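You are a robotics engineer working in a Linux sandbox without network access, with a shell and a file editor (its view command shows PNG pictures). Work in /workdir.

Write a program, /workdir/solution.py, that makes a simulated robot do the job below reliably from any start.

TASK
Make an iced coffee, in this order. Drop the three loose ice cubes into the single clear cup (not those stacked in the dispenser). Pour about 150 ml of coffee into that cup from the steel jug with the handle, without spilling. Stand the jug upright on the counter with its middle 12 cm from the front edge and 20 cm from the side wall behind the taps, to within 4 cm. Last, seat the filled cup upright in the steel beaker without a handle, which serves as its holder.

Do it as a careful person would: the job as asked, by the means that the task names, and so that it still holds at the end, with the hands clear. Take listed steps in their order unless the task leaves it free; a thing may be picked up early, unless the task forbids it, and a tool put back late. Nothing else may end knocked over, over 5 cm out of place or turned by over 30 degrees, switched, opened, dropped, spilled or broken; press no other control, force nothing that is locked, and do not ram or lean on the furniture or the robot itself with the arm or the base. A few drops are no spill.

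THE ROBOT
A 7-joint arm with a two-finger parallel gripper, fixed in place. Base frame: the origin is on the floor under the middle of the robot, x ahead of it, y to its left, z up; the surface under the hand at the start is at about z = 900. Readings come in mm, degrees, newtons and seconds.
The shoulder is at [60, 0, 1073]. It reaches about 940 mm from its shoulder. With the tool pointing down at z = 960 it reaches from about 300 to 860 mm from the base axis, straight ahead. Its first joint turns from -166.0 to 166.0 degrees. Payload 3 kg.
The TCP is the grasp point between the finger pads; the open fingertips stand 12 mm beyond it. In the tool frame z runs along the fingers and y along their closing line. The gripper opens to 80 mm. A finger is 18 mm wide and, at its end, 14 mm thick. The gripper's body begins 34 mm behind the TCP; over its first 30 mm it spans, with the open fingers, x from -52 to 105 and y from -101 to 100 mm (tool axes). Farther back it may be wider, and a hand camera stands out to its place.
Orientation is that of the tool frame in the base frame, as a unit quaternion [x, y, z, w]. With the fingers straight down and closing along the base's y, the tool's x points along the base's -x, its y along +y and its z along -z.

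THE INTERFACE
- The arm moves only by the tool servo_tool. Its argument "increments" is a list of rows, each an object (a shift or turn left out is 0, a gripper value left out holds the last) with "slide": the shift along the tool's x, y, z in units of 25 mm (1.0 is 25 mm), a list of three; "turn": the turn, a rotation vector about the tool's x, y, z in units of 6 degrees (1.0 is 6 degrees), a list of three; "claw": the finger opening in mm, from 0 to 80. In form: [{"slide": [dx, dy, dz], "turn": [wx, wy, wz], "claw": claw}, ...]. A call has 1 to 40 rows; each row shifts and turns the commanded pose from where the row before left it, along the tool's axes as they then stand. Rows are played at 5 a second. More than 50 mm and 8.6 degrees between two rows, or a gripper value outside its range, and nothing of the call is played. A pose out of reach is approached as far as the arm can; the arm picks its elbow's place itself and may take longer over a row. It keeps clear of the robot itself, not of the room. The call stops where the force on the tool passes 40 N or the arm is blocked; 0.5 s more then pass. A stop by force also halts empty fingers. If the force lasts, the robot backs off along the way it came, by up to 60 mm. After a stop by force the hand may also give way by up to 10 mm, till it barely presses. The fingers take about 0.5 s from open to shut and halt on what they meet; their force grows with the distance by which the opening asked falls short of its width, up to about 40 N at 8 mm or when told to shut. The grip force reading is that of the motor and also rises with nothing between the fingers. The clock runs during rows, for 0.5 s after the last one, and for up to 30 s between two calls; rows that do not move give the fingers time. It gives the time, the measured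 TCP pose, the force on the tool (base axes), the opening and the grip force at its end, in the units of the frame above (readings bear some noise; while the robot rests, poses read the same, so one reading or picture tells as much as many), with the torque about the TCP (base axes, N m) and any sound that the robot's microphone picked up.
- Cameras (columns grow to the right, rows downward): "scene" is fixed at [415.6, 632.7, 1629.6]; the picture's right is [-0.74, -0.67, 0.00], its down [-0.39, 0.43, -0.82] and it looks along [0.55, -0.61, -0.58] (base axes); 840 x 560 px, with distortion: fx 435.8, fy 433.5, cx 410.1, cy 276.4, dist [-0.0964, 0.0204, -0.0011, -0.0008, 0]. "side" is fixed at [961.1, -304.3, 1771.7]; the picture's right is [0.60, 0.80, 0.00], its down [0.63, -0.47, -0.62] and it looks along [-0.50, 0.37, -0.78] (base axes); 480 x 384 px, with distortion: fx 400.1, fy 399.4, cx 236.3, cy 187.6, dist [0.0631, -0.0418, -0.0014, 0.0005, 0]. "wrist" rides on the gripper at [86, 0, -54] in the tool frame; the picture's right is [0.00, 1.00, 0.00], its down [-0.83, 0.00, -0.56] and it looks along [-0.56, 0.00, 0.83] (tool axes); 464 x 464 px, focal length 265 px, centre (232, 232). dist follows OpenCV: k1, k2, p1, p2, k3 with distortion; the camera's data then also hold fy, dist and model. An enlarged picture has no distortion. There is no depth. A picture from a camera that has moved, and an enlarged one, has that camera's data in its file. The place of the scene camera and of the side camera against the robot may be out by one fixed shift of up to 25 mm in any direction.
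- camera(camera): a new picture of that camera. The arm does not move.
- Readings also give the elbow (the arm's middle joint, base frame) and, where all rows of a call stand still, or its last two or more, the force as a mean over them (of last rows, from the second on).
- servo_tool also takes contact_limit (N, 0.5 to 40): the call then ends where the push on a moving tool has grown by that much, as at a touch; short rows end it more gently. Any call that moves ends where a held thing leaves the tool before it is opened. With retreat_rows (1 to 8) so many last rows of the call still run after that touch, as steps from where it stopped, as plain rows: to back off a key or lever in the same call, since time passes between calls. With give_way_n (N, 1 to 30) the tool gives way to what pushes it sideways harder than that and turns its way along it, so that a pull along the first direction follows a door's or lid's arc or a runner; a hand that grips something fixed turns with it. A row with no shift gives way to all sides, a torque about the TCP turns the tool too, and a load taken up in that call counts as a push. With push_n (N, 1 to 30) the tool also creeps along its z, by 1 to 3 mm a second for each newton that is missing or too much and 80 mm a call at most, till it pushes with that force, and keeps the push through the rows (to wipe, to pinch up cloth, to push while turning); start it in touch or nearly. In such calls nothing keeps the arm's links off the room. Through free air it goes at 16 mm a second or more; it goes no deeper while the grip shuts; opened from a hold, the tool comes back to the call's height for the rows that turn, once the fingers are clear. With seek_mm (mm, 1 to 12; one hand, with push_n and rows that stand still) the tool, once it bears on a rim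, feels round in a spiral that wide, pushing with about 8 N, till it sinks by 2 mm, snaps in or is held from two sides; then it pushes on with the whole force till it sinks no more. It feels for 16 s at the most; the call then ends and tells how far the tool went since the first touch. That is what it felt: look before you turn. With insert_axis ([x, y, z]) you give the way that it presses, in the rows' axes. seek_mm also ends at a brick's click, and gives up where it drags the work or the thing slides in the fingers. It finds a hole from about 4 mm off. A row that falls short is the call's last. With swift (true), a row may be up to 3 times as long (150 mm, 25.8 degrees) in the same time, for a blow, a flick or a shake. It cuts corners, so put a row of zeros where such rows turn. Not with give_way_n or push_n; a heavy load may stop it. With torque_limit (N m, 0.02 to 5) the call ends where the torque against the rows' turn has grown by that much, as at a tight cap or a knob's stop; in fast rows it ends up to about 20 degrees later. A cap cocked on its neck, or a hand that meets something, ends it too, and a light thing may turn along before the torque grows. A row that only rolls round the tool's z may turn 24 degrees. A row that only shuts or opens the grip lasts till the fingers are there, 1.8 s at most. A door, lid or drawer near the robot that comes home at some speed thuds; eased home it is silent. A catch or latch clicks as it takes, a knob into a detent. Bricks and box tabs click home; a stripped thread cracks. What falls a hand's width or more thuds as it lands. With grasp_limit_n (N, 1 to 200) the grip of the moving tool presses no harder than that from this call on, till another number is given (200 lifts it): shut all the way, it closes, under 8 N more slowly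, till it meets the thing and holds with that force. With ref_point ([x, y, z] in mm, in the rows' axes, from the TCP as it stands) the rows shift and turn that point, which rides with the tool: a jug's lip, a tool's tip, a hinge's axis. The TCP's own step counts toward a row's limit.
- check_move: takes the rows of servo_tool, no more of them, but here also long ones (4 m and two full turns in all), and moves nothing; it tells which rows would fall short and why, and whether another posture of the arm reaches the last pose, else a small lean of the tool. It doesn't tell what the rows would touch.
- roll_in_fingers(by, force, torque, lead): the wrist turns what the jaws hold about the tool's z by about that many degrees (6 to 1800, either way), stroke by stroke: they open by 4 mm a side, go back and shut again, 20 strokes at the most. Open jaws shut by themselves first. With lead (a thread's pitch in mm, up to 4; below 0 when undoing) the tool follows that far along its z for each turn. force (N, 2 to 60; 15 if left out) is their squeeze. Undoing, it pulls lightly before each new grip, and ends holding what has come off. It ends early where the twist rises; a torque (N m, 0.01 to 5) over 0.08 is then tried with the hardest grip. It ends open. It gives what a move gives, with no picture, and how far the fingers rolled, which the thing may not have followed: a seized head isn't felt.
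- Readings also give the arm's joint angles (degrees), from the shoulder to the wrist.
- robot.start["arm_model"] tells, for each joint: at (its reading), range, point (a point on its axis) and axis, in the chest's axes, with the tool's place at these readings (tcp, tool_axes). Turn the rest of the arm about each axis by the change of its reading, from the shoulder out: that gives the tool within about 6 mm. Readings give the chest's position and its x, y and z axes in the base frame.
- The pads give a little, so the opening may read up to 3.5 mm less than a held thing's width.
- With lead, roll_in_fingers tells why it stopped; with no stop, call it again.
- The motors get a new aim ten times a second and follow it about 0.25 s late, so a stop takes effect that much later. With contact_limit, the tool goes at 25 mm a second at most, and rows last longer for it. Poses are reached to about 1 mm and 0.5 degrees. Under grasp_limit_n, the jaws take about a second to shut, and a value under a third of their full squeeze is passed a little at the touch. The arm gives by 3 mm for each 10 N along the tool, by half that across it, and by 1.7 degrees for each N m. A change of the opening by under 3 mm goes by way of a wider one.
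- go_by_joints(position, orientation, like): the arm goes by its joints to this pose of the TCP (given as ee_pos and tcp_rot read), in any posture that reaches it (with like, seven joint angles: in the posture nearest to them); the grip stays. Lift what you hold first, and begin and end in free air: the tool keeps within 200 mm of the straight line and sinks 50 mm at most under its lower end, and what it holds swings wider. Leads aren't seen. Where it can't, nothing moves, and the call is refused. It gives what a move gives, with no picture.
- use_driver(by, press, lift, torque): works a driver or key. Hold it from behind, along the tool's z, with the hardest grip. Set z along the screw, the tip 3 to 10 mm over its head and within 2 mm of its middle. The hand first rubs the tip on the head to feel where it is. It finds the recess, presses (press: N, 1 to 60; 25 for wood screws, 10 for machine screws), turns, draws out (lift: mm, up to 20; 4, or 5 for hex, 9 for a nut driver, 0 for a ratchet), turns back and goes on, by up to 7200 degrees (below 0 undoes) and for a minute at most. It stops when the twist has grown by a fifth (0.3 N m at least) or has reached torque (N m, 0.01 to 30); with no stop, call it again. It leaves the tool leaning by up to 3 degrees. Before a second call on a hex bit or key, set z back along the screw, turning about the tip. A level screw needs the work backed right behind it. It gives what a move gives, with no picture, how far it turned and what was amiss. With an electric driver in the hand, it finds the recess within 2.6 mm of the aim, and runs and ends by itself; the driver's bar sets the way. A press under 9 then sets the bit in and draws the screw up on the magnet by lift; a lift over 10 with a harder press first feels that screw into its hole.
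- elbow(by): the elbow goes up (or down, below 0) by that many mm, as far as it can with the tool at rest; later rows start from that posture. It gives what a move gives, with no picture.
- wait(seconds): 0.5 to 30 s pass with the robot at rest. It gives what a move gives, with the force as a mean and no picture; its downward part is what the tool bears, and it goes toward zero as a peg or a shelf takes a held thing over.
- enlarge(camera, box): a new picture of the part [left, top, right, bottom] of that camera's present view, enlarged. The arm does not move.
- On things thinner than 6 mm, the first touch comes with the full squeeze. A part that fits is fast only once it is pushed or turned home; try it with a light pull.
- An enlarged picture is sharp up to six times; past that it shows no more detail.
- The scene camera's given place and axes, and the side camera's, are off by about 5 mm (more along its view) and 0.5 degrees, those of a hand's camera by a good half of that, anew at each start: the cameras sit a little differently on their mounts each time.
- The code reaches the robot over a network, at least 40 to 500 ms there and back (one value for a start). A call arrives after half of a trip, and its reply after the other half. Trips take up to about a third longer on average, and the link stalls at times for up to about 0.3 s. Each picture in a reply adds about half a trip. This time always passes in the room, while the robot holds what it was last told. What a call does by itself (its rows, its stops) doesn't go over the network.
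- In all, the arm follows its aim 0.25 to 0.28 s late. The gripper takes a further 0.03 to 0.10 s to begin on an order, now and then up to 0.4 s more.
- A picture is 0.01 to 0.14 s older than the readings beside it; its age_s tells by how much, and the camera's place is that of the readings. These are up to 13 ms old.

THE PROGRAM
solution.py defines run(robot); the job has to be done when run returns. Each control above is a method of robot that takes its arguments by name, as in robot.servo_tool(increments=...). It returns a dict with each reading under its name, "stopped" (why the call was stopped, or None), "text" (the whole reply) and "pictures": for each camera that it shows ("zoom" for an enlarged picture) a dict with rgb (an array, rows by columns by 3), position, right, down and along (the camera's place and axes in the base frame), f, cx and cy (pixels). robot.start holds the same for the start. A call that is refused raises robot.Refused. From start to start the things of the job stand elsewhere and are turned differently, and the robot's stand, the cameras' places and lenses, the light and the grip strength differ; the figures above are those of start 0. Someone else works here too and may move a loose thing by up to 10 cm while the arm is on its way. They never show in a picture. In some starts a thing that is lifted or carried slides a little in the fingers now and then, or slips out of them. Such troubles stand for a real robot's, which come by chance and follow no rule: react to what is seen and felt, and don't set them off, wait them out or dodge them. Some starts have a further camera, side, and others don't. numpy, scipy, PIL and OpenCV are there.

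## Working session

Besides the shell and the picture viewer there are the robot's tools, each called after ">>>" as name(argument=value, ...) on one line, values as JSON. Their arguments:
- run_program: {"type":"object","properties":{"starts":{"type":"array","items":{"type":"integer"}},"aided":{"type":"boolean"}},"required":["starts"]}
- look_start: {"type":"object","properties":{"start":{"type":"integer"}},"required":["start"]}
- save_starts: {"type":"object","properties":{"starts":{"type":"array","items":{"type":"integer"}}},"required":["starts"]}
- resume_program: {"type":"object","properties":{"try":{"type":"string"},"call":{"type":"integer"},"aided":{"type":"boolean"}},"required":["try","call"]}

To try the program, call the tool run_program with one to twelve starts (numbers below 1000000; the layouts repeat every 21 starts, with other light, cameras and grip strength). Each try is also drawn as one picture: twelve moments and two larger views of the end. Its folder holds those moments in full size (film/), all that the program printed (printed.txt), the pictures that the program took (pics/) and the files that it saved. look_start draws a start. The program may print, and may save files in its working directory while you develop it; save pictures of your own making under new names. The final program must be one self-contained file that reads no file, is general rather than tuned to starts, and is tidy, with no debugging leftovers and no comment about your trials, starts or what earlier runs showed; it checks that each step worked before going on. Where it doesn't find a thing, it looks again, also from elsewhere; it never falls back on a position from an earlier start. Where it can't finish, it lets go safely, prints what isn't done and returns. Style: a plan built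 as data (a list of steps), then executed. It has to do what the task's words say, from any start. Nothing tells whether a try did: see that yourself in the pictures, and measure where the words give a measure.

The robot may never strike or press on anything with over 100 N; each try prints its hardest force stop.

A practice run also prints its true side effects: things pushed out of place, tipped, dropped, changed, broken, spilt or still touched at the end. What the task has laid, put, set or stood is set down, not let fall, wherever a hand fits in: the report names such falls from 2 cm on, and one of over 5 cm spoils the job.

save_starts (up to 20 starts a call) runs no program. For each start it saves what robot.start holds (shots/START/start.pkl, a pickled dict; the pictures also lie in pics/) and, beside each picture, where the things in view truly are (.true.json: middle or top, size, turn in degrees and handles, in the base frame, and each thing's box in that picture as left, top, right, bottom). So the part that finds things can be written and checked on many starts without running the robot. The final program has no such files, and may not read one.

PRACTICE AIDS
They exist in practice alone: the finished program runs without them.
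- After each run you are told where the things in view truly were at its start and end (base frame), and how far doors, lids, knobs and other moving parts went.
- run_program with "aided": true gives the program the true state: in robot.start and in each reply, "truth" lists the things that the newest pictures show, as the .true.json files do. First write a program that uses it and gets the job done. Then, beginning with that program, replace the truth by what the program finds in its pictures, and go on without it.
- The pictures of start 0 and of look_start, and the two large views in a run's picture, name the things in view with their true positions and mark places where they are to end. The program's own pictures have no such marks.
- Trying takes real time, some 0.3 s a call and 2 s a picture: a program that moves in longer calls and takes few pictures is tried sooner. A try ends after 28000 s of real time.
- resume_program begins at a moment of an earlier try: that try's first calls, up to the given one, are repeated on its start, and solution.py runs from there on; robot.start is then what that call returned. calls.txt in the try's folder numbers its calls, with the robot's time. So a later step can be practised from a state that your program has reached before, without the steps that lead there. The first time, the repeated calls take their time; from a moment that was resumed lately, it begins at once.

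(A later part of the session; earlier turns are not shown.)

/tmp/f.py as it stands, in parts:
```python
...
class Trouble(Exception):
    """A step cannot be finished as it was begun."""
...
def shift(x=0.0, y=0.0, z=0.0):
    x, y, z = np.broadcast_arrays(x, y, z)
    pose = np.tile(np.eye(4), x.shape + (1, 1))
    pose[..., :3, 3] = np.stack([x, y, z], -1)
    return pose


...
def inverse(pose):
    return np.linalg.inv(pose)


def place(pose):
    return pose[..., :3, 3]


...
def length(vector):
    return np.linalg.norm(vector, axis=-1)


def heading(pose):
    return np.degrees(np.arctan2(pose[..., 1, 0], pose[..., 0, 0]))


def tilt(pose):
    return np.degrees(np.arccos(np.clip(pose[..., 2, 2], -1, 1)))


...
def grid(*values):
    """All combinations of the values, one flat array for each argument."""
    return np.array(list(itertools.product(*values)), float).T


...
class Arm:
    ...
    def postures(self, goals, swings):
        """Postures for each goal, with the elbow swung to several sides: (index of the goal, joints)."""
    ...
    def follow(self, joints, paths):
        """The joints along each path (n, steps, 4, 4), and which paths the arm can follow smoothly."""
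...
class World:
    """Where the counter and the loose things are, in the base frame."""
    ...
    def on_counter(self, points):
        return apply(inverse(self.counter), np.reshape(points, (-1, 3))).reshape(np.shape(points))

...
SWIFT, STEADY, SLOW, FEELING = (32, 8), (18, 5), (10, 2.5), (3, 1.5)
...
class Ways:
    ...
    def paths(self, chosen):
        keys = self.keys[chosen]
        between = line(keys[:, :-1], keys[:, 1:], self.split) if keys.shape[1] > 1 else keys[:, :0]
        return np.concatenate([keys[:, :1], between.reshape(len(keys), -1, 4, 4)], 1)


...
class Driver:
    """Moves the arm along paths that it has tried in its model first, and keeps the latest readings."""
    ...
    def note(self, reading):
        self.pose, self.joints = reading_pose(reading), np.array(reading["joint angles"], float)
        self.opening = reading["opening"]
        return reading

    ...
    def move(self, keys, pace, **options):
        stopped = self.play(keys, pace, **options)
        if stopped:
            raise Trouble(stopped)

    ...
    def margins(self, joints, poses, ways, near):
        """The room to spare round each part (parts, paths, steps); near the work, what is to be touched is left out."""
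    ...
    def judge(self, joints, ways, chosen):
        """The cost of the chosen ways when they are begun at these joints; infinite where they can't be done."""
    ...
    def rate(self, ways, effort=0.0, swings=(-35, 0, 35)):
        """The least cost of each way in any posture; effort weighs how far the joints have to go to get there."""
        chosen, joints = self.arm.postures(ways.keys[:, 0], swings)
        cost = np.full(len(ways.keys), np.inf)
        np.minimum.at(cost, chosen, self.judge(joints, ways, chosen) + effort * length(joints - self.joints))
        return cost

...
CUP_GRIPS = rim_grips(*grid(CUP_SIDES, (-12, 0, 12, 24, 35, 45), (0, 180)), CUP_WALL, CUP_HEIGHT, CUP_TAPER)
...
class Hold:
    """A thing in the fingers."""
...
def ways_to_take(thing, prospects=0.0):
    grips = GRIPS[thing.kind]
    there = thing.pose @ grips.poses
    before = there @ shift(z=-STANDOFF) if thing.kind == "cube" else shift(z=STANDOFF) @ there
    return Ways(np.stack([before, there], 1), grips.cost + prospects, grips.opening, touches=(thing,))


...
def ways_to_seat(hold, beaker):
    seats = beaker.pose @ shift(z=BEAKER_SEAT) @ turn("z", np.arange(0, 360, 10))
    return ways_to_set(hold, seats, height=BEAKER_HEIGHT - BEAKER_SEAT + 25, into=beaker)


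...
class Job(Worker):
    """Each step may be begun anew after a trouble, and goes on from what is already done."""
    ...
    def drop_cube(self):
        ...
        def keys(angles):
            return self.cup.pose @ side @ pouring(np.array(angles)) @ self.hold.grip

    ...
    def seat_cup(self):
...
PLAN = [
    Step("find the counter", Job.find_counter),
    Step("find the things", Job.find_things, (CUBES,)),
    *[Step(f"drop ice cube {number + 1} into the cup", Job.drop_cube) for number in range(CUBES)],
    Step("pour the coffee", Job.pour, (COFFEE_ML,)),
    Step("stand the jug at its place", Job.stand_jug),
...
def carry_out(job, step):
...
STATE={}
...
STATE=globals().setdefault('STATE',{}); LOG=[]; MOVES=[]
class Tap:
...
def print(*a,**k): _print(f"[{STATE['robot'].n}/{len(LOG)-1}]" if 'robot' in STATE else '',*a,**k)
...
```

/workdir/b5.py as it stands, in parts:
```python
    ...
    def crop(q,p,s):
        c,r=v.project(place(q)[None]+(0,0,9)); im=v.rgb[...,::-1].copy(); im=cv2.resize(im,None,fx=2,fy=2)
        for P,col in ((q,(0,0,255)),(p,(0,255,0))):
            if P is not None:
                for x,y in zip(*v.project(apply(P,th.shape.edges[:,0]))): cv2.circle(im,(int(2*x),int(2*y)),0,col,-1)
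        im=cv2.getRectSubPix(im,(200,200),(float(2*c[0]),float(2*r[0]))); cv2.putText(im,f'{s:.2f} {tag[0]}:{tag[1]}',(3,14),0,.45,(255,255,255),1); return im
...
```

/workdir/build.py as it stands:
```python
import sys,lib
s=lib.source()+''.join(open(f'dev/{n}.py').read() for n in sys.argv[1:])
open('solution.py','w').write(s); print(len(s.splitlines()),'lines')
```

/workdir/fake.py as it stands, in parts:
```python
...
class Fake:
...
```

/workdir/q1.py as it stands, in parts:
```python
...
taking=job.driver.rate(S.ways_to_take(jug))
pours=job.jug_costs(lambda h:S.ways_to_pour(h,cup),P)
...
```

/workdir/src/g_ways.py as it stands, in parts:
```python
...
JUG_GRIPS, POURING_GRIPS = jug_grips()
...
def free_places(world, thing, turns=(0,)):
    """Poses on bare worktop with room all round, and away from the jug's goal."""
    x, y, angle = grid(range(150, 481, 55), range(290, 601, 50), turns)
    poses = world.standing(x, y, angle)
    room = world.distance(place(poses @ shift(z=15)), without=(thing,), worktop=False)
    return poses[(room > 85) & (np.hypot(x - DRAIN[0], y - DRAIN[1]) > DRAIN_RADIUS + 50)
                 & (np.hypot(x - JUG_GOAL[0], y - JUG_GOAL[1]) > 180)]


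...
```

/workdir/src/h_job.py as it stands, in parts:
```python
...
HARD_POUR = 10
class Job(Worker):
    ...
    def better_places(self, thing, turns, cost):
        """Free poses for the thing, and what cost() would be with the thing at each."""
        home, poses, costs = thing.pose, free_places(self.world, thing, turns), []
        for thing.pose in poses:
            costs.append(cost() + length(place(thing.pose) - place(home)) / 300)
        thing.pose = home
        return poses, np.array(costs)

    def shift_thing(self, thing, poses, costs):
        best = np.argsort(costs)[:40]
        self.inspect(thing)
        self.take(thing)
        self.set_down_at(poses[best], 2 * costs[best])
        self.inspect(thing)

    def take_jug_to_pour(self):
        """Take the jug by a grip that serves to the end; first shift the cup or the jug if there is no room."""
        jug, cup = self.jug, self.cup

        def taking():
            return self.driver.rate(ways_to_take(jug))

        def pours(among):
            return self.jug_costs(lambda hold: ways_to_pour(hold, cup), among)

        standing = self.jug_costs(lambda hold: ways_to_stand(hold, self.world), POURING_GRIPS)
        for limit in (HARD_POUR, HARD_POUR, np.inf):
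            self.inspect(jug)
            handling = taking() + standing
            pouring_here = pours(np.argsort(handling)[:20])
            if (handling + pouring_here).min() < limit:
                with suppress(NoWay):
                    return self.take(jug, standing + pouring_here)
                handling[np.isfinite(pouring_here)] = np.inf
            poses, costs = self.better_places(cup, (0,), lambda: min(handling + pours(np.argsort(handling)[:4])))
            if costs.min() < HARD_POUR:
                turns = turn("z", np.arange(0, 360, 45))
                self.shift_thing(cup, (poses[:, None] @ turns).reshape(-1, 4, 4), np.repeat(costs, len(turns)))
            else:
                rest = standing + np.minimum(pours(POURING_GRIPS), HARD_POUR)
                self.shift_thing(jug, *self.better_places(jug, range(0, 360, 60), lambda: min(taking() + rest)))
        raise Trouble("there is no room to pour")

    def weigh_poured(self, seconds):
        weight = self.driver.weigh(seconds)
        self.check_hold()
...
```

```bash
cd /workdir; python3 - <<'E'
p='src/h_job.py'; s=open(p).read()
old=s[s.index('            else:\n                rest = standing'):s.index('        raise Trouble("there is no room to pour")')]
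new='''            else:
                rest = standing + np.minimum(pours(POURING_GRIPS), HARD_POUR)
                poses, costs = self.better_places(jug, range(0, 360, 60), lambda: min(taking() + rest))
                keeps_place_from_cup = np.isinf(pouring_here).all() & (length(place(poses) - place(jug.pose)) < 140)
                self.shift_thing(jug, poses, costs + HARD_POUR * keeps_place_from_cup)
'''
s=s.replace(old,new); open(p,'w').write(s)
p='src/g_ways.py'; s=open(p).read()
s=s.replace("grid(range(150, 481, 55), range(290, 601, 50), turns)","grid(range(130, 531, 50), range(290, 741, 50), turns)").replace("poses[(room > 85)","poses[(room > 75)")
open(p,'w').write(s)
E
OMP_NUM_THREADS=1 python3 fake.py 7:1 12:1 > f1.txt 2>&1 & OMP_NUM_THREADS=1 python3 q1.py 18:1 2>&1 | head -14 >f2.txt ; wait; cat f1.txt; echo; cat f2.txt
```

```text
7:1 t 443 [206/72] cpu 26 pictures 73 rooms [ 37.1  12.6  -0.2 -61.4] cub20 cub20 cub40 jug11 cup45 jug11 cup7 []
12:1 t 379 [187/65] cpu 17 pictures 66 rooms [ 36.1  26.3  -0.4 -33.1] cub0 cub0 cub0 cup14 jug11 cup14 []

[62/24] drop ice cube 3 into the cup: no clear way leads there
beaker [390. 639.   0.] [740. 249. 900.] -9
jug [251. 519.   0.] [601. 129. 900.] -47
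cup [455. 552.   0.] [805. 162. 900.] -81
cube [96. 30.  0.] [ 446. -360.  900.] 153
17 0.0 0.0 0.0 1.0 take 4.6 stand 0.0 pour inf
25 0.0 15.0 0.0 1.0 take 4.5 stand 0.0 pour inf
26 0.0 15.0 10.0 0.0 take 1.2 stand 0.0 pour inf
32 0.0 30.0 0.0 0.0 take 1.5 stand 0.0 pour inf
33 0.0 30.0 0.0 1.0 take 4.4 stand 0.0 pour inf
34 0.0 30.0 10.0 0.0 take 1.3 stand 0.0 pour inf
40 0.0 45.0 0.0 0.0 take 1.5 stand 0.0 pour inf
41 0.0 45.0 0.0 1.0 take 4.4 stand 0.0 pour inf
42 0.0 45.0 10.0 0.0 take 1.2 stand 0.0 pour inf
```

```bash
cd /workdir; cat > q2.py <<'E'
import sys,fake,numpy as np,io,contextlib,types,traceback
i,j=(list(map(int,sys.argv[1].split(':')))+[0])[:2]
S=fake.mod(); f=fake.Fake(S,i,j); S.pickle=types.SimpleNamespace(dump=lambda *a:0)
r=S.Tap(f); S.STATE["robot"]=r; job=S.Job(r)
for st in S.PLAN[:4]: S.carry_out(job,st)
np.set_printoptions(linewidth=200,precision=1,suppress=True)
try: job.drop_cube()
except Exception: traceback.print_exc()
cube=[t for t in job.world.things if t.kind=='cube'][0]
W=S.ways_to_take(cube); R=job.driver.rate(W); print(np.sort(R)[:10])
ch,q=job.driver.arm.postures(W.keys[:,0],(0,)); P=W.paths(ch); tr,sm=job.driver.arm.follow(q,P); m=job.driver.margins(tr[sm],P[sm],W,True).min(-1)
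face, skew, lean, side = S.grid(range(0, 360, 90), (-24, -12, 0, 12, 24), range(-40, 41, 20), (-10, 0, 10))
for k in np.argsort(-m.min(0))[:8]: c=ch[sm][k]; print(face[c],skew[c],lean[c],side[c],m[:,k])
E
OMP_NUM_THREADS=1 python3 q2.py 18:1 2>&1 | tail -32
```

```text
Traceback (most recent call last):
  File "/workdir/q2.py", line 7, in <module>
    try: job.drop_cube()
         ~~~~~~~~~~~~~^^
  File "/tmp/f.py", line 1330, in drop_cube
    self.take(cube)
    ~~~~~~~~~^^^^^^
  File "/tmp/f.py", line 1205, in take
    way = self.travel(ways_to_take(thing, prospects))
  File "/tmp/f.py", line 1178, in travel
    way = self.driver.travel(ways, STEADY if self.carries_vessel() else SWIFT)
  File "/tmp/f.py", line 886, in travel
    raise NoWay("no clear way leads there")
sol.NoWay: no clear way leads there
[inf inf inf inf inf inf inf inf inf inf]
90.0 0.0 -20.0 10.0 [15.2 -9.   9.2 97. ]
90.0 12.0 -20.0 10.0 [14.  -9.9 14.7 97. ]
90.0 24.0 -20.0 10.0 [ 10.7 -11.1  19.8  97. ]
90.0 24.0 -20.0 0.0 [ 10.2 -11.7  18.7  97. ]
90.0 12.0 -20.0 0.0 [  8.7 -12.8  12.9  97. ]
90.0 24.0 -20.0 -10.0 [  8.3 -13.   17.   97. ]
90.0 12.0 -20.0 -10.0 [  2.1 -16.2  11.4  97. ]
0.0 -24.0 40.0 10.0 [ 30.5 -17.4   5.4  97. ]
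```

```bash
cd /workdir; sed -i 's/(-24, -12, 0, 12, 24), range(-40, 41, 20), (-10, 0, 10))/(-24, -12, 0, 12, 24), (-40, -30, -20, 0, 20, 30, 40), (-10, 0, 10))/' src/g_ways.py; OMP_NUM_THREADS=1 python3 fake.py 18:1; python3 build.py log faults; (OMP_NUM_THREADS=1 nohup python3 fake.py $(seq 0 20) $(for i in $(seq 0 20); do echo $i:3; done) > f1.txt 2>&1 &)
```

```text
18:1 t 382 [186/65] cpu 17 pictures 66 rooms [ 41.5   7.2  -0.6 -45.7] cub0 cub20 cub31 cup7 jug11 cup7 []
1587 lines
```

>>> run_program(starts=[14,11,18], aided=true)

```text
start 14: the program ran to its end; ended at 468 s after 203 calls; force stops 0; side effects: none; picture: runs/031_start14/film.png
truly, at the start (base frame, mm): ice cube middle [488.0, -200.0, 909.0], turned 153.0 degrees; plastic cup middle [610.0, 250.0, 959.0], turned 86.0 degrees; ice cube middle [450.0, -136.0, 909.0], turned 90.0 degrees; ice cube middle [336.0, -185.0, 909.0], turned -24.0 degrees; steel milk jug middle [392.0, 93.0, 955.0], turned 32.0 degrees; right counter corner top [410.0, -30.0, 900.0], turned -90.0 degrees; steel beaker middle [810.0, -24.0, 944.0], turned -81.0 degrees
truly, at the end (base frame, mm): ice cube middle [797.0, -36.0, 985.0], turned -113.0 degrees; plastic cup middle [810.0, -21.0, 988.0], turned 133.0 degrees; ice cube middle [793.0, -9.0, 985.0], turned -112.0 degrees; ice cube middle [819.0, -13.0, 985.0], turned 81.0 degrees; steel milk jug middle [380.0, -140.0, 955.0], turned -12.0 degrees; right counter corner top [410.0, -30.0, 900.0], turned -90.0 degrees; steel beaker middle [810.0, -21.0, 944.0], turned -80.0 degrees
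truly, parts that move: right pick-up tray slides from 0 (shut) to 135 (open) mm: 0 at the start, 0 to 0 on the way, 0 at the end; stop key slides from 0 (shut) to 2 (open) mm: -0 at the start, -0 to -0 on the way, -0 at the end; hot water key slides from 0 (shut) to 2 (open) mm: -0 at the start, -0 to -0 on the way, -0 at the end; americano key slides from 0 (shut) to 2 (open) mm: -0 at the start, -0 to -0 on the way, -0 at the end; rinse key slides from 0 (shut) to 2 (open) mm: -0 at the start, -0 to -0 on the way, -0 at the end; middle pick-up tray slides from 0 (shut) to 135 (open) mm: 0 at the start, 0 to 0 on the way, 0 at the end; left pick-up tray slides from 0 (shut) to 135 (open) mm: 0 at the start, 0 to 0 on the way, 0 at the end; espresso key slides from 0 (shut) to 2 (open) mm: -0 at the start, -0 to -0 on the way, -0 at the end
[21/9] done: find the counter
[21/9] done: find the things
[21/9]    FAULT cube 27
[39/16]    FAULT cup 85
[56/24] done: drop ice cube 1 into the cup
[75/31] done: drop ice cube 2 into the cup
[94/38] done: drop ice cube 3 into the cup
[94/38]    FAULT jug 89
[157/58] 150 ml are poured
[157/58] done: pour the coffee
[167/61] done: stand the jug at its place
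[167/61]    FAULT beaker 31
[171/63]    FAULT cup 95
[189/71]    FAULT beaker 29
[201/75] done: seat the cup in the beaker
[203/76] done: see that the jug is still at its place
[203/76] cpu 39 pictures 77

start 11: the program ran to its end; ended at 561 s after 215 calls; force stops 0; side effects: none; picture: runs/031_start11/film.png
truly, at the start (base frame, mm): ice cube middle [492.0, -128.0, 909.0], turned -77.0 degrees; plastic cup middle [759.0, 292.0, 959.0], turned 173.0 degrees; ice cube middle [550.0, -123.0, 909.0], turned -21.0 degrees; ice cube middle [474.0, -192.0, 909.0], turned 120.0 degrees; steel milk jug middle [562.0, 126.0, 955.0], turned -176.0 degrees; right counter corner top [510.0, -80.0, 900.0], turned -90.0 degrees; steel beaker middle [829.0, 68.0, 944.0], turned 83.0 degrees; right pick-up tray middle [527.0, 276.0, 916.0], slid to 0.0 (shut 0.0, open 135.0); middle pick-up tray middle [527.0, 479.0, 916.0], slid to 0.0 (shut 0.0, open 135.0)
truly, at the end (base frame, mm): ice cube middle [829.0, 84.0, 989.0], turned -131.0 degrees; plastic cup middle [830.0, 68.0, 989.0], turned 121.0 degrees; ice cube middle [838.0, 54.0, 989.0], turned 41.0 degrees; ice cube middle [815.0, 65.0, 988.0], turned -131.0 degrees; steel milk jug middle [472.0, -181.0, 955.0], turned 89.0 degrees; right counter corner top [510.0, -80.0, 900.0], turned -90.0 degrees; steel beaker middle [830.0, 68.0, 944.0], turned 83.0 degrees
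truly, parts that move: right pick-up tray slides from 0 (shut) to 135 (open) mm: 0 at the start, 0 to 0 on the way, 0 at the end; middle pick-up tray slides from 0 (shut) to 135 (open) mm: 0 at the start, 0 to 0 on the way, 0 at the end; left pick-up tray slides from 0 (shut) to 135 (open) mm: 0 at the start, 0 to 0 on the way, 0 at the end
[21/9] done: find the counter
[21/9] done: find the things
[23/10]    FAULT cube 52
[26/11] drop ice cube 1 into the cup: the cube is no longer where it was
[52/22] done: drop ice cube 1 into the cup
[71/29] done: drop ice cube 2 into the cup
[90/36] done: drop ice cube 3 into the cup
[92/37]    FAULT jug 40
[94/38]    FAULT cup 49
[96/39] pour the coffee: the cup is no longer where it was
[102/42] pour the coffee: the cup doesn't show at its place
[167/62] 160 ml are poured
[167/62] done: pour the coffee
[177/65] done: stand the jug at its place
[191/71]    FAULT beaker 97
[194/72] seat the cup in the beaker: the beaker is no longer where it was
[213/79] done: seat the cup in the beaker
[215/80] done: see that the jug is still at its place
[215/80] cpu 43 pictures 81

start 18: the program ran to its end; ended at 627 s after 267 calls; force stops 0; side effects: none; picture: runs/031_start18/film.png
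truly, at the start (base frame, mm): ice cube middle [544.0, -42.0, 909.0], turned 97.0 degrees; plastic cup middle [829.0, 122.0, 959.0], turned 170.0 degrees; ice cube middle [453.0, -309.0, 909.0], turned 8.0 degrees; ice cube middle [422.0, -108.0, 909.0], turned -36.0 degrees; steel milk jug middle [545.0, 118.0, 955.0], turned 163.0 degrees; right counter corner top [510.0, -80.0, 900.0], turned -90.0 degrees; steel beaker middle [739.0, 247.0, 944.0], turned 80.0 degrees; soda menu tile middle [100.0, -540.0, 1224.0], slid to -0.0 (shut 0.0, open 2.0)
truly, at the end (base frame, mm): ice cube middle [726.0, 260.0, 985.0], turned -169.0 degrees; plastic cup middle [739.0, 247.0, 988.0], turned 62.0 degrees; ice cube middle [748.0, 241.0, 985.0], turned -48.0 degrees; ice cube middle [723.0, 235.0, 983.0], turned -132.0 degrees; steel milk jug middle [474.0, -186.0, 955.0], turned 44.0 degrees; right counter corner top [510.0, -80.0, 900.0], turned -90.0 degrees; steel beaker middle [739.0, 247.0, 944.0], turned 80.0 degrees
truly, parts that move: soda menu tile slides from 0 (shut) to 2 (open) mm: -0 at the start, -0 to -0 on the way, -0 at the end; right pick-up tray slides from 0 (shut) to 135 (open) mm: 0 at the start, 0 to 0 on the way, 0 at the end; stop key slides from 0 (shut) to 2 (open) mm: -0 at the start, -0 to -0 on the way, -0 at the end; hot water key slides from 0 (shut) to 2 (open) mm: -0 at the start, -0 to -0 on the way, -0 at the end; americano key slides from 0 (shut) to 2 (open) mm: -0 at the start, -0 to -0 on the way, -0 at the end; rinse key slides from 0 (shut) to 2 (open) mm: -0 at the start, -0 to -0 on the way, -0 at the end; lungo key slides from 0 (shut) to 2 (open) mm: -0 at the start, -0 to -0 on the way, -0 at the end; double key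 slides from 0 (shut) to 2 (open) mm: -0 at the start, -0 to -0 on the way, -0 at the end
[21/9] done: find the counter
[21/9] done: find the things
[21/9]    FAULT cube 81
[65/29]    FAULT cup 35
[76/34] done: drop ice cube 1 into the cup
[95/41] done: drop ice cube 2 into the cup
[115/48] done: drop ice cube 3 into the cup
[119/50]    FAULT cup 48
[121/51] pour the coffee: the cup is no longer where it was
[142/60]    FAULT cup 30
[142/60] pour the coffee: the jug doesn't sit in the fingers as it should
[232/87] 148 ml are poured
[232/87] done: pour the coffee
[241/90] done: stand the jug at its place
[253/95]    FAULT beaker 28
[265/99] done: seat the cup in the beaker
[267/100] done: see that the jug is still at its place
[267/100] cpu 50 pictures 101
```

```bash
cd /workdir; cat f1.txt | cut -c1-260
```

```text
0 t 357 [168/58] cpu 14 pictures 59 rooms [ 38.2  23.   -0.4 -60.8] cub0 cub20 cub10 jug11 cup14 []
1 t 388 [187/65] cpu 17 pictures 66 rooms [ 50.7  33.   -0.7 -56. ] cub0 cub0 cub20 cup14 jug11 cup14 []
2 t 400 [188/65] cpu 16 pictures 66 rooms [ 24.8  27.5  -0.1 -43.5] cub0 cub0 cub22 cup14 jug11 cup45 []
3 t 366 [168/58] cpu 13 pictures 59 rooms [ 23.    8.   -0.2 -36.4] cub0 cub0 cub20 jug5 cup25 []
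4 t 340 [166/58] cpu 14 pictures 59 rooms [ 49.6  23.   -0.3 -41.5] cub0 cub20 cub10 jug30 cup14 []
5 t 356 [168/58] cpu 18 pictures 59 rooms [ 34.3  18.5  -0.4 -56.3] cub20 cub10 cub22 jug11 cup36 []
6 t 346 [167/58] cpu 15 pictures 59 rooms [ 47.2  18.8  -0.3 -76. ] cub0 cub0 cub10 jug11 cup14 []
7 t 396 [187/65] cpu 17 pictures 66 rooms [ 32.4  19.6  -0.2 -61.4] cub0 cub0 cub20 cup14 jug21 cup14 []
8 t 328 [166/58] cpu 13 pictures 59 rooms [ 41.   27.5  -0.3 -36.3] cub0 cub22 cub22 jug11 cup14 []
9 t 350 [167/58] cpu 13 pictures 59 rooms [ 32.   11.2  -0.1 -50.3] cub0 cub20 cub22 jug5 cup7 []
10 t 342 [167/58] cpu 13 pictures 59 rooms [ 50.7  21.2  -0.2 -32.6] cub0 cub20 cub20 jug11 cup14 []
11 t 383 [189/65] cpu 16 pictures 66 rooms [ 48.9  23.   -0.1 -37.2] cub0 cub0 cub20 cup7 jug5 cup7 []
12 t 388 [187/65] cpu 15 pictures 66 rooms [ 30.   18.6  -0.2 -54. ] cub0 cub0 cub0 cup14 jug5 cup14 []
13 t 335 [167/58] cpu 11 pictures 59 rooms [ 45.6   7.2  -0.4 -50.8] cub0 cub0 cub31 jug21 cup25 []
14 t 353 [167/58] cpu 14 pictures 59 rooms [ 48.7  23.   -0.4 -73. ] cub0 cub20 cub20 jug11 cup14 []
15 t 354 [167/58] cpu 15 pictures 59 rooms [ 47.   23.   -0.2 -40. ] cub0 cub20 cub20 jug11 cup14 []
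16 t 454 [214/72] cpu 24 pictures 73 rooms [ 19.4  30.7  -0.4 -65.8] cub0 cub0 cub0 jug21 cup25 cup25 cup25 ['[160/55] seat the cup in the beaker: no clear way leads there', '[182/62] seat the cup in the beaker: no clear way leads there']
17 t 387 [187/65] cpu 16 pictures 66 rooms [ 27.6  23.   -0.1 -35.3] cub20 cub20 cub20 cup25 jug11 cup14 []
18 t 384 [186/65] cpu 17 pictures 66 rooms [ 42.7  23.   -0.  -31.9] cub0 cub0 cub20 cup7 jug5 cup7 []
19 t 344 [167/58] cpu 14 pictures 59 rooms [ 40.2  12.   -0.4 -77.4] cub0 cub0 cub30 jug21 cup25 []
20 t 394 [187/65] cpu 27 pictures 66 rooms [ 24.1  13.3  -0.3 -41.1] cub0 cub0 cub10 jug11 jug21 cup25 []
0:3 t 397 [187/65] cpu 16 pictures 66 rooms [ 38.2  14.3  -0.4 -93.3] cub0 cub20 cub30 cup14 jug11 cup14 []
1:3 t 388 [186/65] cpu 15 pictures 66 rooms [ 39.1  24.3  -0.2 -36.5] cub0 cub0 cub0 cup14 jug11 cup14 []
2:3 t 381 [187/65] cpu 15 pictures 66 rooms [ 50.2  36.2  -0.  -30.6] cub0 cub0 cub0 cup14 jug11 cup45 []
3:3 t 389 [187/65] cpu 18 pictures 66 rooms [ 23.   19.2  -0.1 -40. ] cub0 cub20 cub20 cup14 jug11 cup36 []
4:3 t 353 [168/58] cpu 15 pictures 59 rooms [ 25.9   7.2  -0.1 -38.8] cub0 cub31 cub31 jug21 cup14 []
5:3 t 382 [187/65] cpu 19 pictures 66 rooms [ 33.9  10.6  -0.4 -68.1] cub10 cub0 cub30 cup14 jug5 cup45 []
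6:3 t 346 [167/58] cpu 14 pictures 59 rooms [ 52.3  23.   -0.1 -47.7] cub20 cub0 cub20 jug11 cup7 []
7:3 t 398 [187/65] cpu 17 pictures 66 rooms [ 33.6  18.8  -0.2 -61.4] cub0 cub0 cub0 cup14 jug5 cup7 []
8:3 t 335 [166/58] cpu 15 pictures 59 rooms [ 41.5  18.2  -0.2 -30.1] cub0 cub20 cub40 jug11 cup14 []
9:3 t 120 [76/31] cpu 14 pictures 32 rooms [ 39.1  27.1  -0.7 -79.1] cub0 cub20 ['[62/24] drop ice cube 3 into the cup: no clear way leads there', '[64/25] drop ice cube 3 into the cup: no clear way leads there', '[66/26] drop ice cube 3 into the cup: no clear
10:3 t 341 [167/58] cpu 15 pictures 59 rooms [ 28.6  26.1  -0.4 -37.7] cub0 cub0 cub10 jug5 cup14 []
11:3 t 342 [167/58] cpu 15 pictures 59 rooms [ 50.7  23.   -0.2 -67. ] cub0 cub0 cub20 jug11 cup14 []
12:3 t 381 [187/65] cpu 18 pictures 66 rooms [ 33.8  41.9  -0.1 -56.2] cub0 cub0 cub0 cup14 jug11 cup14 []
13:3 t 366 [187/65] cpu 18 pictures 66 rooms [ 32.8  26.5  -0.2 -62. ] cub0 cub20 cub30 cup14 jug21 cup36 []
14:3 t 356 [167/58] cpu 15 pictures 59 rooms [ 33.2  25.9  -0.6 -53.7] cub0 cub0 cub0 jug11 cup14 []
15:3 t 379 [171/59] cpu 17 pictures 60 rooms [ 20.3   7.2  -1.  -45.1] cub0 cub0 cub31 jug11 cup14 ['[64/24] drop ice cube 3 into the cup: no clear way leads there']
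16:3 t 368 [175/65] cpu 19 pictures 66 rooms [ 39.8   9.5  -0.1 -47.5] cub0 cub0 cub20 jug21 ['[147/51] seat the cup in the beaker: no clear way leads there', '[151/53] seat the cup in the beaker: no clear way leads there', '[155/55] seat the cup in the beaker
17:3 t 480 [227/75] cpu 27 pictures 76 rooms [ 19.9  14.8  -0.8 -85.9] cub0 cub20 cub20 cub0 cub0 cup45 jug11 cup14 ['[35/13] drop ice cube 1 into the cup: no clear way leads there', '[54/18] drop ice cube 1 into the cup: no clear way leads there']
18:3 t 382 [186/65] cpu 16 pictures 66 rooms [ 43.5   7.2  -0.1 -32.7] cub0 cub0 cub31 cup14 jug11 cup7 []
19:3 t 353 [167/58] cpu 13 pictures 59 rooms [ 36.2  22.1  -0.6 -56.2] cub0 cub20 cub10 jug21 cup36 []
20:3 t 358 [167/58] cpu 13 pictures 59 rooms [ 39.4  17.7  -0.2 -62.5] cub0 cub20 cub20 jug21 cup25 []
```

View /workdir/runs/031_start11/film.png

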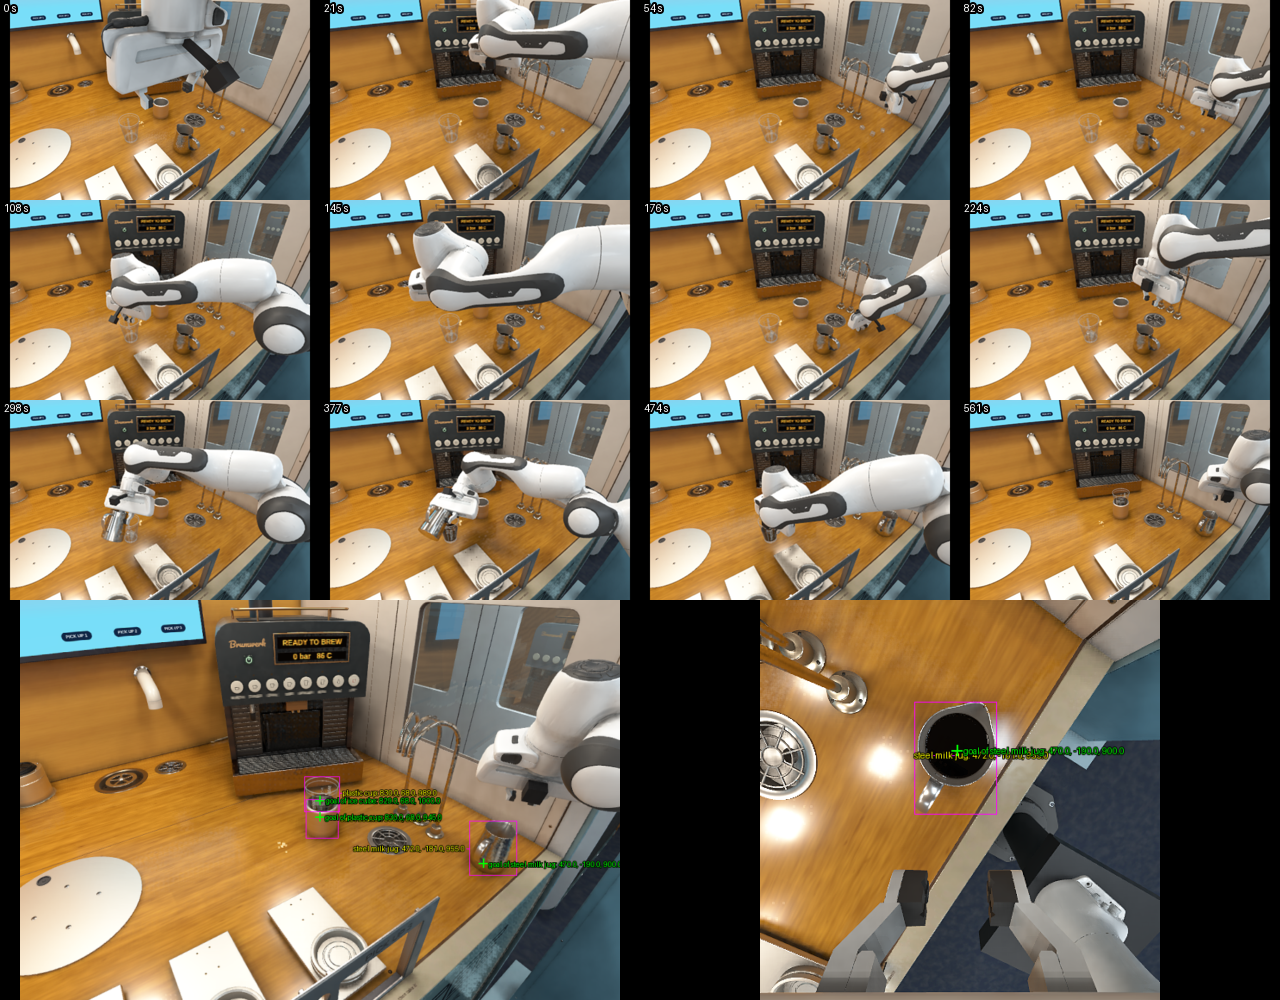

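```bash
cd /workdir; ls runs/031_start11/film; python3 - <<'E'
from PIL import Image
import glob
fs=sorted(glob.glob('runs/031_start11/film/*'))
ims=[Image.open(f) for f in fs]; print([i.size for i in ims])
sel=[ims[0],ims[7],ims[10],ims[11]]
W=Image.new('RGB',(1200,300))
for k,i in enumerate(sel):
    w,h=i.size; W.paste(i.crop((int(w*.33),int(h*.45),int(w*.55),int(h*.78))).resize((300,300)),(k*300,0))
W.save('v/s.png')
E
cat > q3.py <<'E'
import sys,fake,numpy as np,io,contextlib,types,traceback
i,j=(list(map(int,sys.argv[1].split(':')))+[0])[:2]
S=fake.mod(); f=fake.Fake(S,i,j); S.pickle=types.SimpleNamespace(dump=lambda *a:0)
r=S.Tap(f); S.STATE["robot"]=r; job=S.Job(r)
for st in S.PLAN[:7]: S.carry_out(job,st)
np.set_printoptions(linewidth=200,precision=1,suppress=True)
w=job.world; cup,beaker=job.cup,job.beaker
for t in w.things: print(t.kind,w.on_counter(S.place(t.pose)).round(),S.place(t.pose).round(),round(S.heading(S.inverse(w.counter)@t.pose)))
one=S.CUP_GRIPS.poses[:12]; side,lean,flip=S.grid(S.CUP_SIDES, (-12, 0, 12, 24, 35, 45), (0, 180))
R=job.driver.rate(S.ways_to_take(cup)).reshape(24,12).min(0)
for k,g in enumerate(one): print(lean[k],flip[k],'take',R[k].round(1),'seat',np.sort(job.driver.rate(S.ways_to_seat(S.Hold(cup,g),beaker),swings=(0,)))[:5])
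try: job.seat_cup()
except Exception: print(traceback.format_exc()[-900:])
if job.hold:
    W=S.ways_to_seat(job.hold,beaker); print(np.sort(job.driver.rate(W))[:8],job.driver.joints)
    ch,q=job.driver.arm.postures(W.keys[:,0],(-35,0,35)); c=job.driver.judge(q,W,ch)
    for k in np.argsort(c)[:6]: print(ch[k],c[k].round(1),q[k])
E
OMP_NUM_THREADS=1 python3 q3.py 16 2>&1 | tail -45 > f1.txt & OMP_NUM_THREADS=1 python3 q3.py 16:3 2>&1 | tail -36 > f2.txt; wait; cat f1.txt f2.txt
```

```text
00_0s.png
01_21s.png
02_54s.png
03_82s.png
04_108s.png
05_145s.png
06_176s.png
07_224s.png
08_298s.png
09_377s.png
10_474s.png
11_561s.png
[(640, 400), (640, 400), (640, 400), (640, 400), (640, 400), (640, 400), (640, 400), (640, 400), (640, 400), (640, 400), (640, 400), (640, 400)]
[134/46] 148 ml are poured
beaker [509. 349.   0.] [742. 472. 900.] -82
cup [419. 610.   0.] [494. 593. 900.] 177
jug [120. 191.   0.] [579.  86. 900.] -90
-12.0 0.0 take 0.2 seat [inf inf inf inf inf]
-12.0 180.0 take 0.2 seat [inf inf inf inf inf]
0.0 0.0 take 0.2 seat [inf inf inf inf inf]
0.0 180.0 take 0.2 seat [inf inf inf inf inf]
12.0 0.0 take 0.2 seat [inf inf inf inf inf]
12.0 180.0 take 0.2 seat [inf inf inf inf inf]
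24.0 0.0 take 1.6 seat [1.4 inf inf inf inf]
24.0 180.0 take 1.6 seat [1.  1.6 2.9 inf inf]
35.0 0.0 take 3.4 seat [0.4 2.3 inf inf inf]
35.0 180.0 take 3.4 seat [0.5 0.6 1.2 2.3 inf]
45.0 0.0 take 5.3 seat [0.2 1.3 inf inf inf]
45.0 180.0 take 5.3 seat [0.2 0.7 0.8 2.4 2.9]
Traceback (most recent call last):
  File "/workdir/q3.py", line 12, in <module>
    try: job.seat_cup()
         ~~~~~~~~~~~~^^
  File "/tmp/f.py", line 1466, in seat_cup
    way = self.travel(ways_to_seat(self.hold, beaker))
  File "/tmp/f.py", line 1178, in travel
    way = self.driver.travel(ways, STEADY if self.carries_vessel() else SWIFT)
  File "/tmp/f.py", line 892, in travel
    return self.travel(ways, pace, detours - 1)
           ~~~~~~~~~~~^^^^^^^^^^^^^^^^^^^^^^^^^
  File "/tmp/f.py", line 892, in travel
    return self.travel(ways, pace, detours - 1)
           ~~~~~~~~~~~^^^^^^^^^^^^^^^^^^^^^^^^^
  File "/tmp/f.py", line 886, in travel
    raise NoWay("no clear way leads there")
sol.NoWay: no clear way leads there

[0.7 0.7 2.3 2.3 inf inf inf inf] [   2.7  -13.8   32.    94.4   -1.9   74.2 -173.8]
29 0.7 [  59.    50.8  -39.    52.    21.9   61.3 -178.1]
30 0.7 [  60.6   47.1  -38.8   59.1   25.5   57.2 -191. ]
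29 1.1 [  39.8   45.5   -0.9   52.5  -11.4   60.  -166.3]
30 2.2 [  38.8   41.4   -0.6   59.8   -7.2   54.9 -178. ]
28 2.3 [  40.8   52.7   -1.3   39.2  -14.5   68.4 -156.3]
31 2.3 [  61.    44.4  -38.4   63.5   29.6   55.4 -204.1]
[133/46] 148 ml are poured
beaker [489. 275.   0.] [780. 406. 900.] 173
cup [383. 578.   0.] [491. 545. 900.] 81
jug [120. 191.   0.] [579.  86. 900.] -90
-12.0 0.0 take 0.2 seat [inf inf inf inf inf]
-12.0 180.0 take 0.2 seat [inf inf inf inf inf]
0.0 0.0 take 0.2 seat [inf inf inf inf inf]
0.0 180.0 take 0.2 seat [inf inf inf inf inf]
12.0 0.0 take 0.2 seat [inf inf inf inf inf]
12.0 180.0 take 0.2 seat [inf inf inf inf inf]
24.0 0.0 take 1.6 seat [inf inf inf inf inf]
24.0 180.0 take 1.6 seat [inf inf inf inf inf]
35.0 0.0 take 3.4 seat [inf inf inf inf inf]
35.0 180.0 take 3.4 seat [inf inf inf inf inf]
45.0 0.0 take 5.3 seat [inf inf inf inf inf]
45.0 180.0 take 5.3 seat [inf inf inf inf inf]
Traceback (most recent call last):
  File "/workdir/q3.py", line 12, in <module>
    try: job.seat_cup()
         ~~~~~~~~~~~~^^
  File "/tmp/f.py", line 1464, in seat_cup
    self.take(cup, np.tile(seating, len(CUP_SIDES)))
    ~~~~~~~~~^^^^^^^^^^^^^^^^^^^^^^^^^^^^^^^^^^^^^^^
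  File "/tmp/f.py", line 1205, in take
    way = self.travel(ways_to_take(thing, prospects))
  File "/tmp/f.py", line 1178, in travel
    way = self.driver.travel(ways, STEADY if self.carries_vessel() else SWIFT)
  File "/tmp/f.py", line 886, in travel
    raise NoWay("no clear way leads there")
sol.NoWay: no clear way leads there
```

View /workdir/v/s.png

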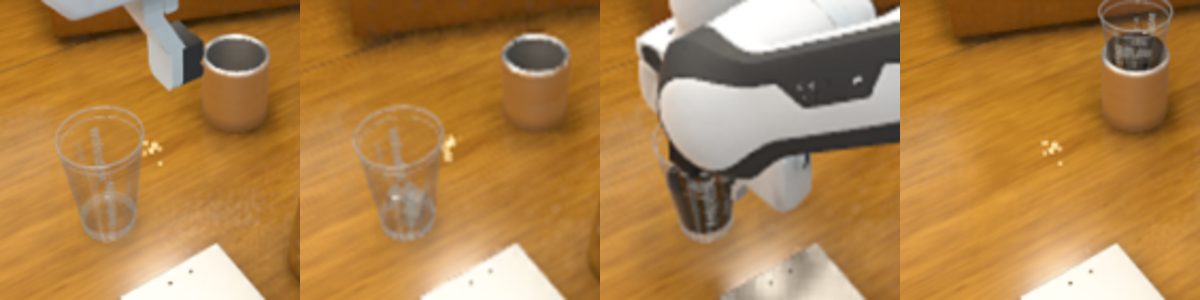

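```bash
cd /workdir; cat > q4.py <<'E'
import sys,fake,numpy as np,io,contextlib,types,traceback
i,j=(list(map(int,sys.argv[1].split(':')))+[0])[:2]
S=fake.mod(); f=fake.Fake(S,i,j); S.pickle=types.SimpleNamespace(dump=lambda *a:0)
r=S.Tap(f); S.STATE["robot"]=r; job=S.Job(r)
for st in S.PLAN[:7]: S.carry_out(job,st)
np.set_printoptions(linewidth=200,precision=1,suppress=True)
br=S.Driver.best_route
def best_route(self,ways,way,count):
    c,rt=br(self,ways,way,count)
    if ways.keys.shape[1]==3:
        routes=self.routes(ways.keys[way,0],count); trail,sm=self.arm.follow(self.joints,routes); trail,routes=trail[sm],routes[sm]
        print('way',way,'cost',round(c,1),'smooth',sm.sum(),'of',count,'from',self.joints,end=' ')
        if sm.any():
            m=self.margins(trail,routes,ways,False); k=m.min((0,2)).argmax(); print('best',m[:,k].min(-1),'end',m[:,k,-1],trail[k,-1],'judge',np.isfinite(self.judge(trail[:,-1],ways,np.full(len(trail),way))).sum())
        else: print()
    return c,rt
S.Driver.best_route=best_route
try: job.seat_cup()
except Exception: print(traceback.format_exc()[-100:])
E
OMP_NUM_THREADS=1 python3 q4.py 16 2>&1 | tail -24
```

```text
way 30 cost inf smooth 52 of 60 from [  26.1   35.1   39.4   61.3  -46.2   90.  -106.5] best [18.9 21.9 75.7 21. ] end [ 18.9  60.8 106.   21. ] [  17.2   47.    38.2   58.1  -39.2   60.5 -166.4] judge 0
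way 28 cost inf smooth 43 of 60 from [  26.1   35.1   39.4   61.3  -46.2   90.  -106.5] best [45.5 35.7 96.9 21. ] end [ 45.5  61.8 106.   21. ] [  26.4   57.9   39.3   36.4  -50.3   74.8 -148.9] judge 0
way 29 cost inf smooth 130 of 150 from [  26.1   35.1   39.4   61.3  -46.2   90.  -106.5] best [30.9 35.7 82.8 21. ] end [ 30.9  60.3 106.   21. ] [  20.8   50.9   38.2   50.4  -44.3   66.3 -156.3] judge 0
way 30 cost inf smooth 127 of 150 from [  26.1   35.1   39.4   61.3  -46.2   90.  -106.5] best [21.  21.5 74.8 21. ] end [ 21.   60.8 106.   21. ] [  20.9   45.1   30.8   58.6  -32.8   58.8 -168.4] judge 0
way 28 cost inf smooth 113 of 150 from [  26.1   35.1   39.4   61.3  -46.2   90.  -106.5] best [ 45.4  43.7 106.   21. ] end [ 45.4  61.8 106.   21. ] [  26.4   57.9   39.4   36.4  -50.5   74.9 -148.9] judge 0
way 31 cost inf smooth 123 of 150 from [  26.1   35.1   39.4   61.3  -46.2   90.  -106.5] best [ 9.6 13.4 60.  12.2] end [  9.6  62.2 106.   21. ] [  17.1   43.    33.4   63.5  -29.4   55.4 -179.5] judge 0
way 30 cost inf smooth 56 of 60 from [   2.2  -14.8   30.9   95.7    3.3   72.5 -185.8] best [21.  30.8 76.5 20.8] end [ 21.   60.8 106.   21. ] [  20.9   45.1   30.8   58.6  -32.8   58.9 -168.4] judge 0
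way 29 cost inf smooth 56 of 60 from [   2.2  -14.8   30.9   95.7    3.3   72.5 -185.8] best [32.6 41.6 90.3 21. ] end [ 32.6  60.3 106.   21. ] [  24.3   48.8   29.9   51.   -37.1   64.4 -158.1] judge 1
way 28 cost inf smooth 48 of 60 from [   2.2  -14.8   30.9   95.7    3.3   72.5 -185.8] best [46.8 21.9 74.3 21. ] end [ 46.8  61.8 106.   21. ] [  29.5   55.7   28.8   37.2  -40.9   72.6 -150.4] judge 0
way 30 cost inf smooth 143 of 150 from [   2.2  -14.8   30.9   95.7    3.3   72.5 -185.8] best [21.1 36.1 78.2 21. ] end [ 21.1  60.8 106.   21. ] [  21.1   45.    30.3   58.6  -32.4   58.8 -168.5] judge 0
way 29 cost inf smooth 128 of 150 from [   2.2  -14.8   30.9   95.7    3.3   72.5 -185.8] best [32.4 41.2 85.3 21. ] end [ 32.4  60.3 106.   21. ] [  23.8   49.1   31.1   50.9  -38.1   64.7 -157.8] judge 0
way 28 cost inf smooth 112 of 150 from [   2.2  -14.8   30.9   95.7    3.3   72.5 -185.8] best [46.6 37.3 86.  21. ] end [ 46.6  61.8 106.   21. ] [  29.    56.    30.4   37.1  -42.3   73.  -150.1] judge 0
way 31 cost inf smooth 131 of 150 from [   2.2  -14.8   30.9   95.7    3.3   72.5 -185.8] best [10.7 42.6 76.9 11.2] end [ 10.7  62.2 106.   21. ] [  19.    42.2   30.1   63.7  -26.6   54.8 -180.6] judge 0
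way 30 cost inf smooth 56 of 60 from [   2.2  -14.8   30.9   95.7    3.3   72.5 -185.8] best [ 20.8  59.9 103.8  21. ] end [ 20.8  60.8 106.   21. ] [  20.6   45.2   31.3   58.5  -33.3   59.  -168.2] judge 0
way 29 cost inf smooth 54 of 60 from [   2.2  -14.8   30.9   95.7    3.3   72.5 -185.8] best [31.8 28.6 74.9 21. ] end [ 31.8  60.3 106.   21. ] [  22.7   49.7   33.7   50.7  -40.4   65.2 -157.3] judge 1
way 28 cost inf smooth 48 of 60 from [   2.2  -14.8   30.9   95.7    3.3   72.5 -185.8] best [ 47.   54.3 105.3  21. ] end [ 47.   61.8 106.   21. ] [  29.9   55.5   27.7   37.3  -39.9   72.4 -150.6] judge 0
way 30 cost inf smooth 140 of 150 from [   2.2  -14.8   30.9   95.7    3.3   72.5 -185.8] best [20.9 41.3 82.3 21. ] end [ 20.9  60.8 106.   21. ] [  20.8   45.1   31.    58.6  -33.    58.9 -168.3] judge 0
way 29 cost inf smooth 136 of 150 from [   2.2  -14.8   30.9   95.7    3.3   72.5 -185.8] best [31.7 42.6 97.3 21. ] end [ 31.7  60.3 106.   21. ] [  22.5   49.8   34.1   50.7  -40.7   65.3 -157.2] judge 2
way 28 cost inf smooth 116 of 150 from [   2.2  -14.8   30.9   95.7    3.3   72.5 -185.8] best [ 46.3  56.1 106.   21. ] end [ 46.3  61.8 106.   21. ] [  28.4   56.4   32.4   36.9  -44.1   73.4 -149.8] judge 0
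way 31 cost inf smooth 137 of 150 from [   2.2  -14.8   30.9   95.7    3.3   72.5 -185.8] best [11.  59.1 98.8 21. ] end [ 11.   62.2 106.   21. ] [  19.3   42.    29.4   63.7  -26.    54.6 -180.8] judge 0
line 886, in travel
    raise NoWay("no clear way leads there")
sol.NoWay: no clear way leads there
```

```bash
cd /workdir; cat > dev/elbow_test.py <<'E'

def run(robot):
    np.set_printoptions(precision=1, suppress=True)
    d = Driver(robot, World(None))
    def show(t, r=None): print(t, d.joints, place(d.pose), round(float(tilt(d.pose)),1), r and (r['time'], r['elbow'], r['stopped']))
    show('start')
    p0 = d.pose
    for goal in (shift(250,250,0) @ p0, shift(100,150,60) @ p0):
        d.move(goal, SWIFT); show('moved')
        r = d.note(robot.elbow(by=-30)); show('down', r); print(r['text'][:300])
        r = d.note(robot.elbow(by=200)); show('up', r); print(r['text'][:300])
        r = d.note(robot.elbow(by=200)); show('up', r)
        print('neutral', d.arm.postures(d.pose[None], (0,))[1])
E
python3 build.py elbow_test
```

```text
1531 lines
```

>>> run_program(starts=[16], aided=true)

```text
start 16: the program crashed; ended at 3 s after 1 calls; force stops 0; side effects: none; picture: runs/032_start16/film.png
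truly, at the start (base frame, mm): ice cube middle [634.0, 3.0, 909.0], turned 126.0 degrees; plastic cup middle [494.0, 593.0, 959.0], turned -138.0 degrees; ice cube middle [542.0, 178.0, 909.0], turned 178.0 degrees; ice cube middle [519.0, 119.0, 909.0], turned 166.0 degrees; steel milk jug middle [341.0, 305.0, 955.0], turned 0.0 degrees; right counter corner top [523.0, 198.0, 900.0], turned -45.0 degrees; steel beaker middle [742.0, 472.0, 944.0], turned -37.0 degrees
truly, at the end (base frame, mm): ice cube middle [634.0, 3.0, 909.0], turned 126.0 degrees; plastic cup middle [494.0, 593.0, 959.0], turned -138.0 degrees; ice cube middle [542.0, 178.0, 909.0], turned 178.0 degrees; ice cube middle [519.0, 119.0, 909.0], turned 166.0 degrees; steel milk jug middle [341.0, 305.0, 955.0], turned 0.0 degrees; right counter corner top [523.0, 198.0, 900.0], turned -45.0 degrees; steel beaker middle [742.0, 472.0, 944.0], turned -37.0 degrees; stop key middle [940.0, 480.0, 1254.0], slid to -0.0 (shut 0.0, open 2.0); rinse key middle [919.0, 526.0, 1254.0], slid to -0.0 (shut 0.0, open 2.0); hot water key middle [897.0, 571.0, 1254.0], slid to -0.0 (shut 0.0, open 2.0); americano key middle [876.0, 616.0, 1254.0], slid to -0.0 (shut 0.0, open 2.0); lungo key middle [855.0, 661.0, 1254.0], slid to -0.0 (shut 0.0, open 2.0); double key middle [834.0, 707.0, 1254.0], slid to -0.0 (shut 0.0, open 2.0); espresso key middle [813.0, 752.0, 1254.0], slid to -0.0 (shut 0.0, open 2.0)
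truly, parts that move: stop key slides from 0 (shut) to 2 (open) mm: -0 at the start, -0 to -0 on the way, -0 at the end; rinse key slides from 0 (shut) to 2 (open) mm: -0 at the start, -0 to -0 on the way, -0 at the end; hot water key slides from 0 (shut) to 2 (open) mm: -0 at the start, -0 to -0 on the way, -0 at the end; americano key slides from 0 (shut) to 2 (open) mm: -0 at the start, -0 to -0 on the way, -0 at the end; lungo key slides from 0 (shut) to 2 (open) mm: -0 at the start, -0 to -0 on the way, -0 at the end; double key slides from 0 (shut) to 2 (open) mm: -0 at the start, -0 to -0 on the way, -0 at the end; espresso key slides from 0 (shut) to 2 (open) mm: -0 at the start, -0 to -0 on the way, -0 at the end
start [24.2 -9.3  1.7 97.3  0.3 92.  25.9] [ 508.5  219.5 1286.8] 180.0 None
Traceback (most recent call last):
  File "solution.py", line 1527, in run
    d.move(goal, SWIFT); show('moved')
    ~~~~~~^^^^^^^^^^^^^
  File "solution.py", line 785, in move
    raise Trouble(stopped)
<run_path>.Trouble: the arm fell short
```

```bash
cd /workdir; sed -i 's/(shift(250,250,0) @ p0, shift(100,150,60) @ p0)/(shift(0,250,-100) @ p0, shift(-150,-50,0) @ p0)/' dev/elbow_test.py; python3 build.py elbow_test
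```

```text
1531 lines
```

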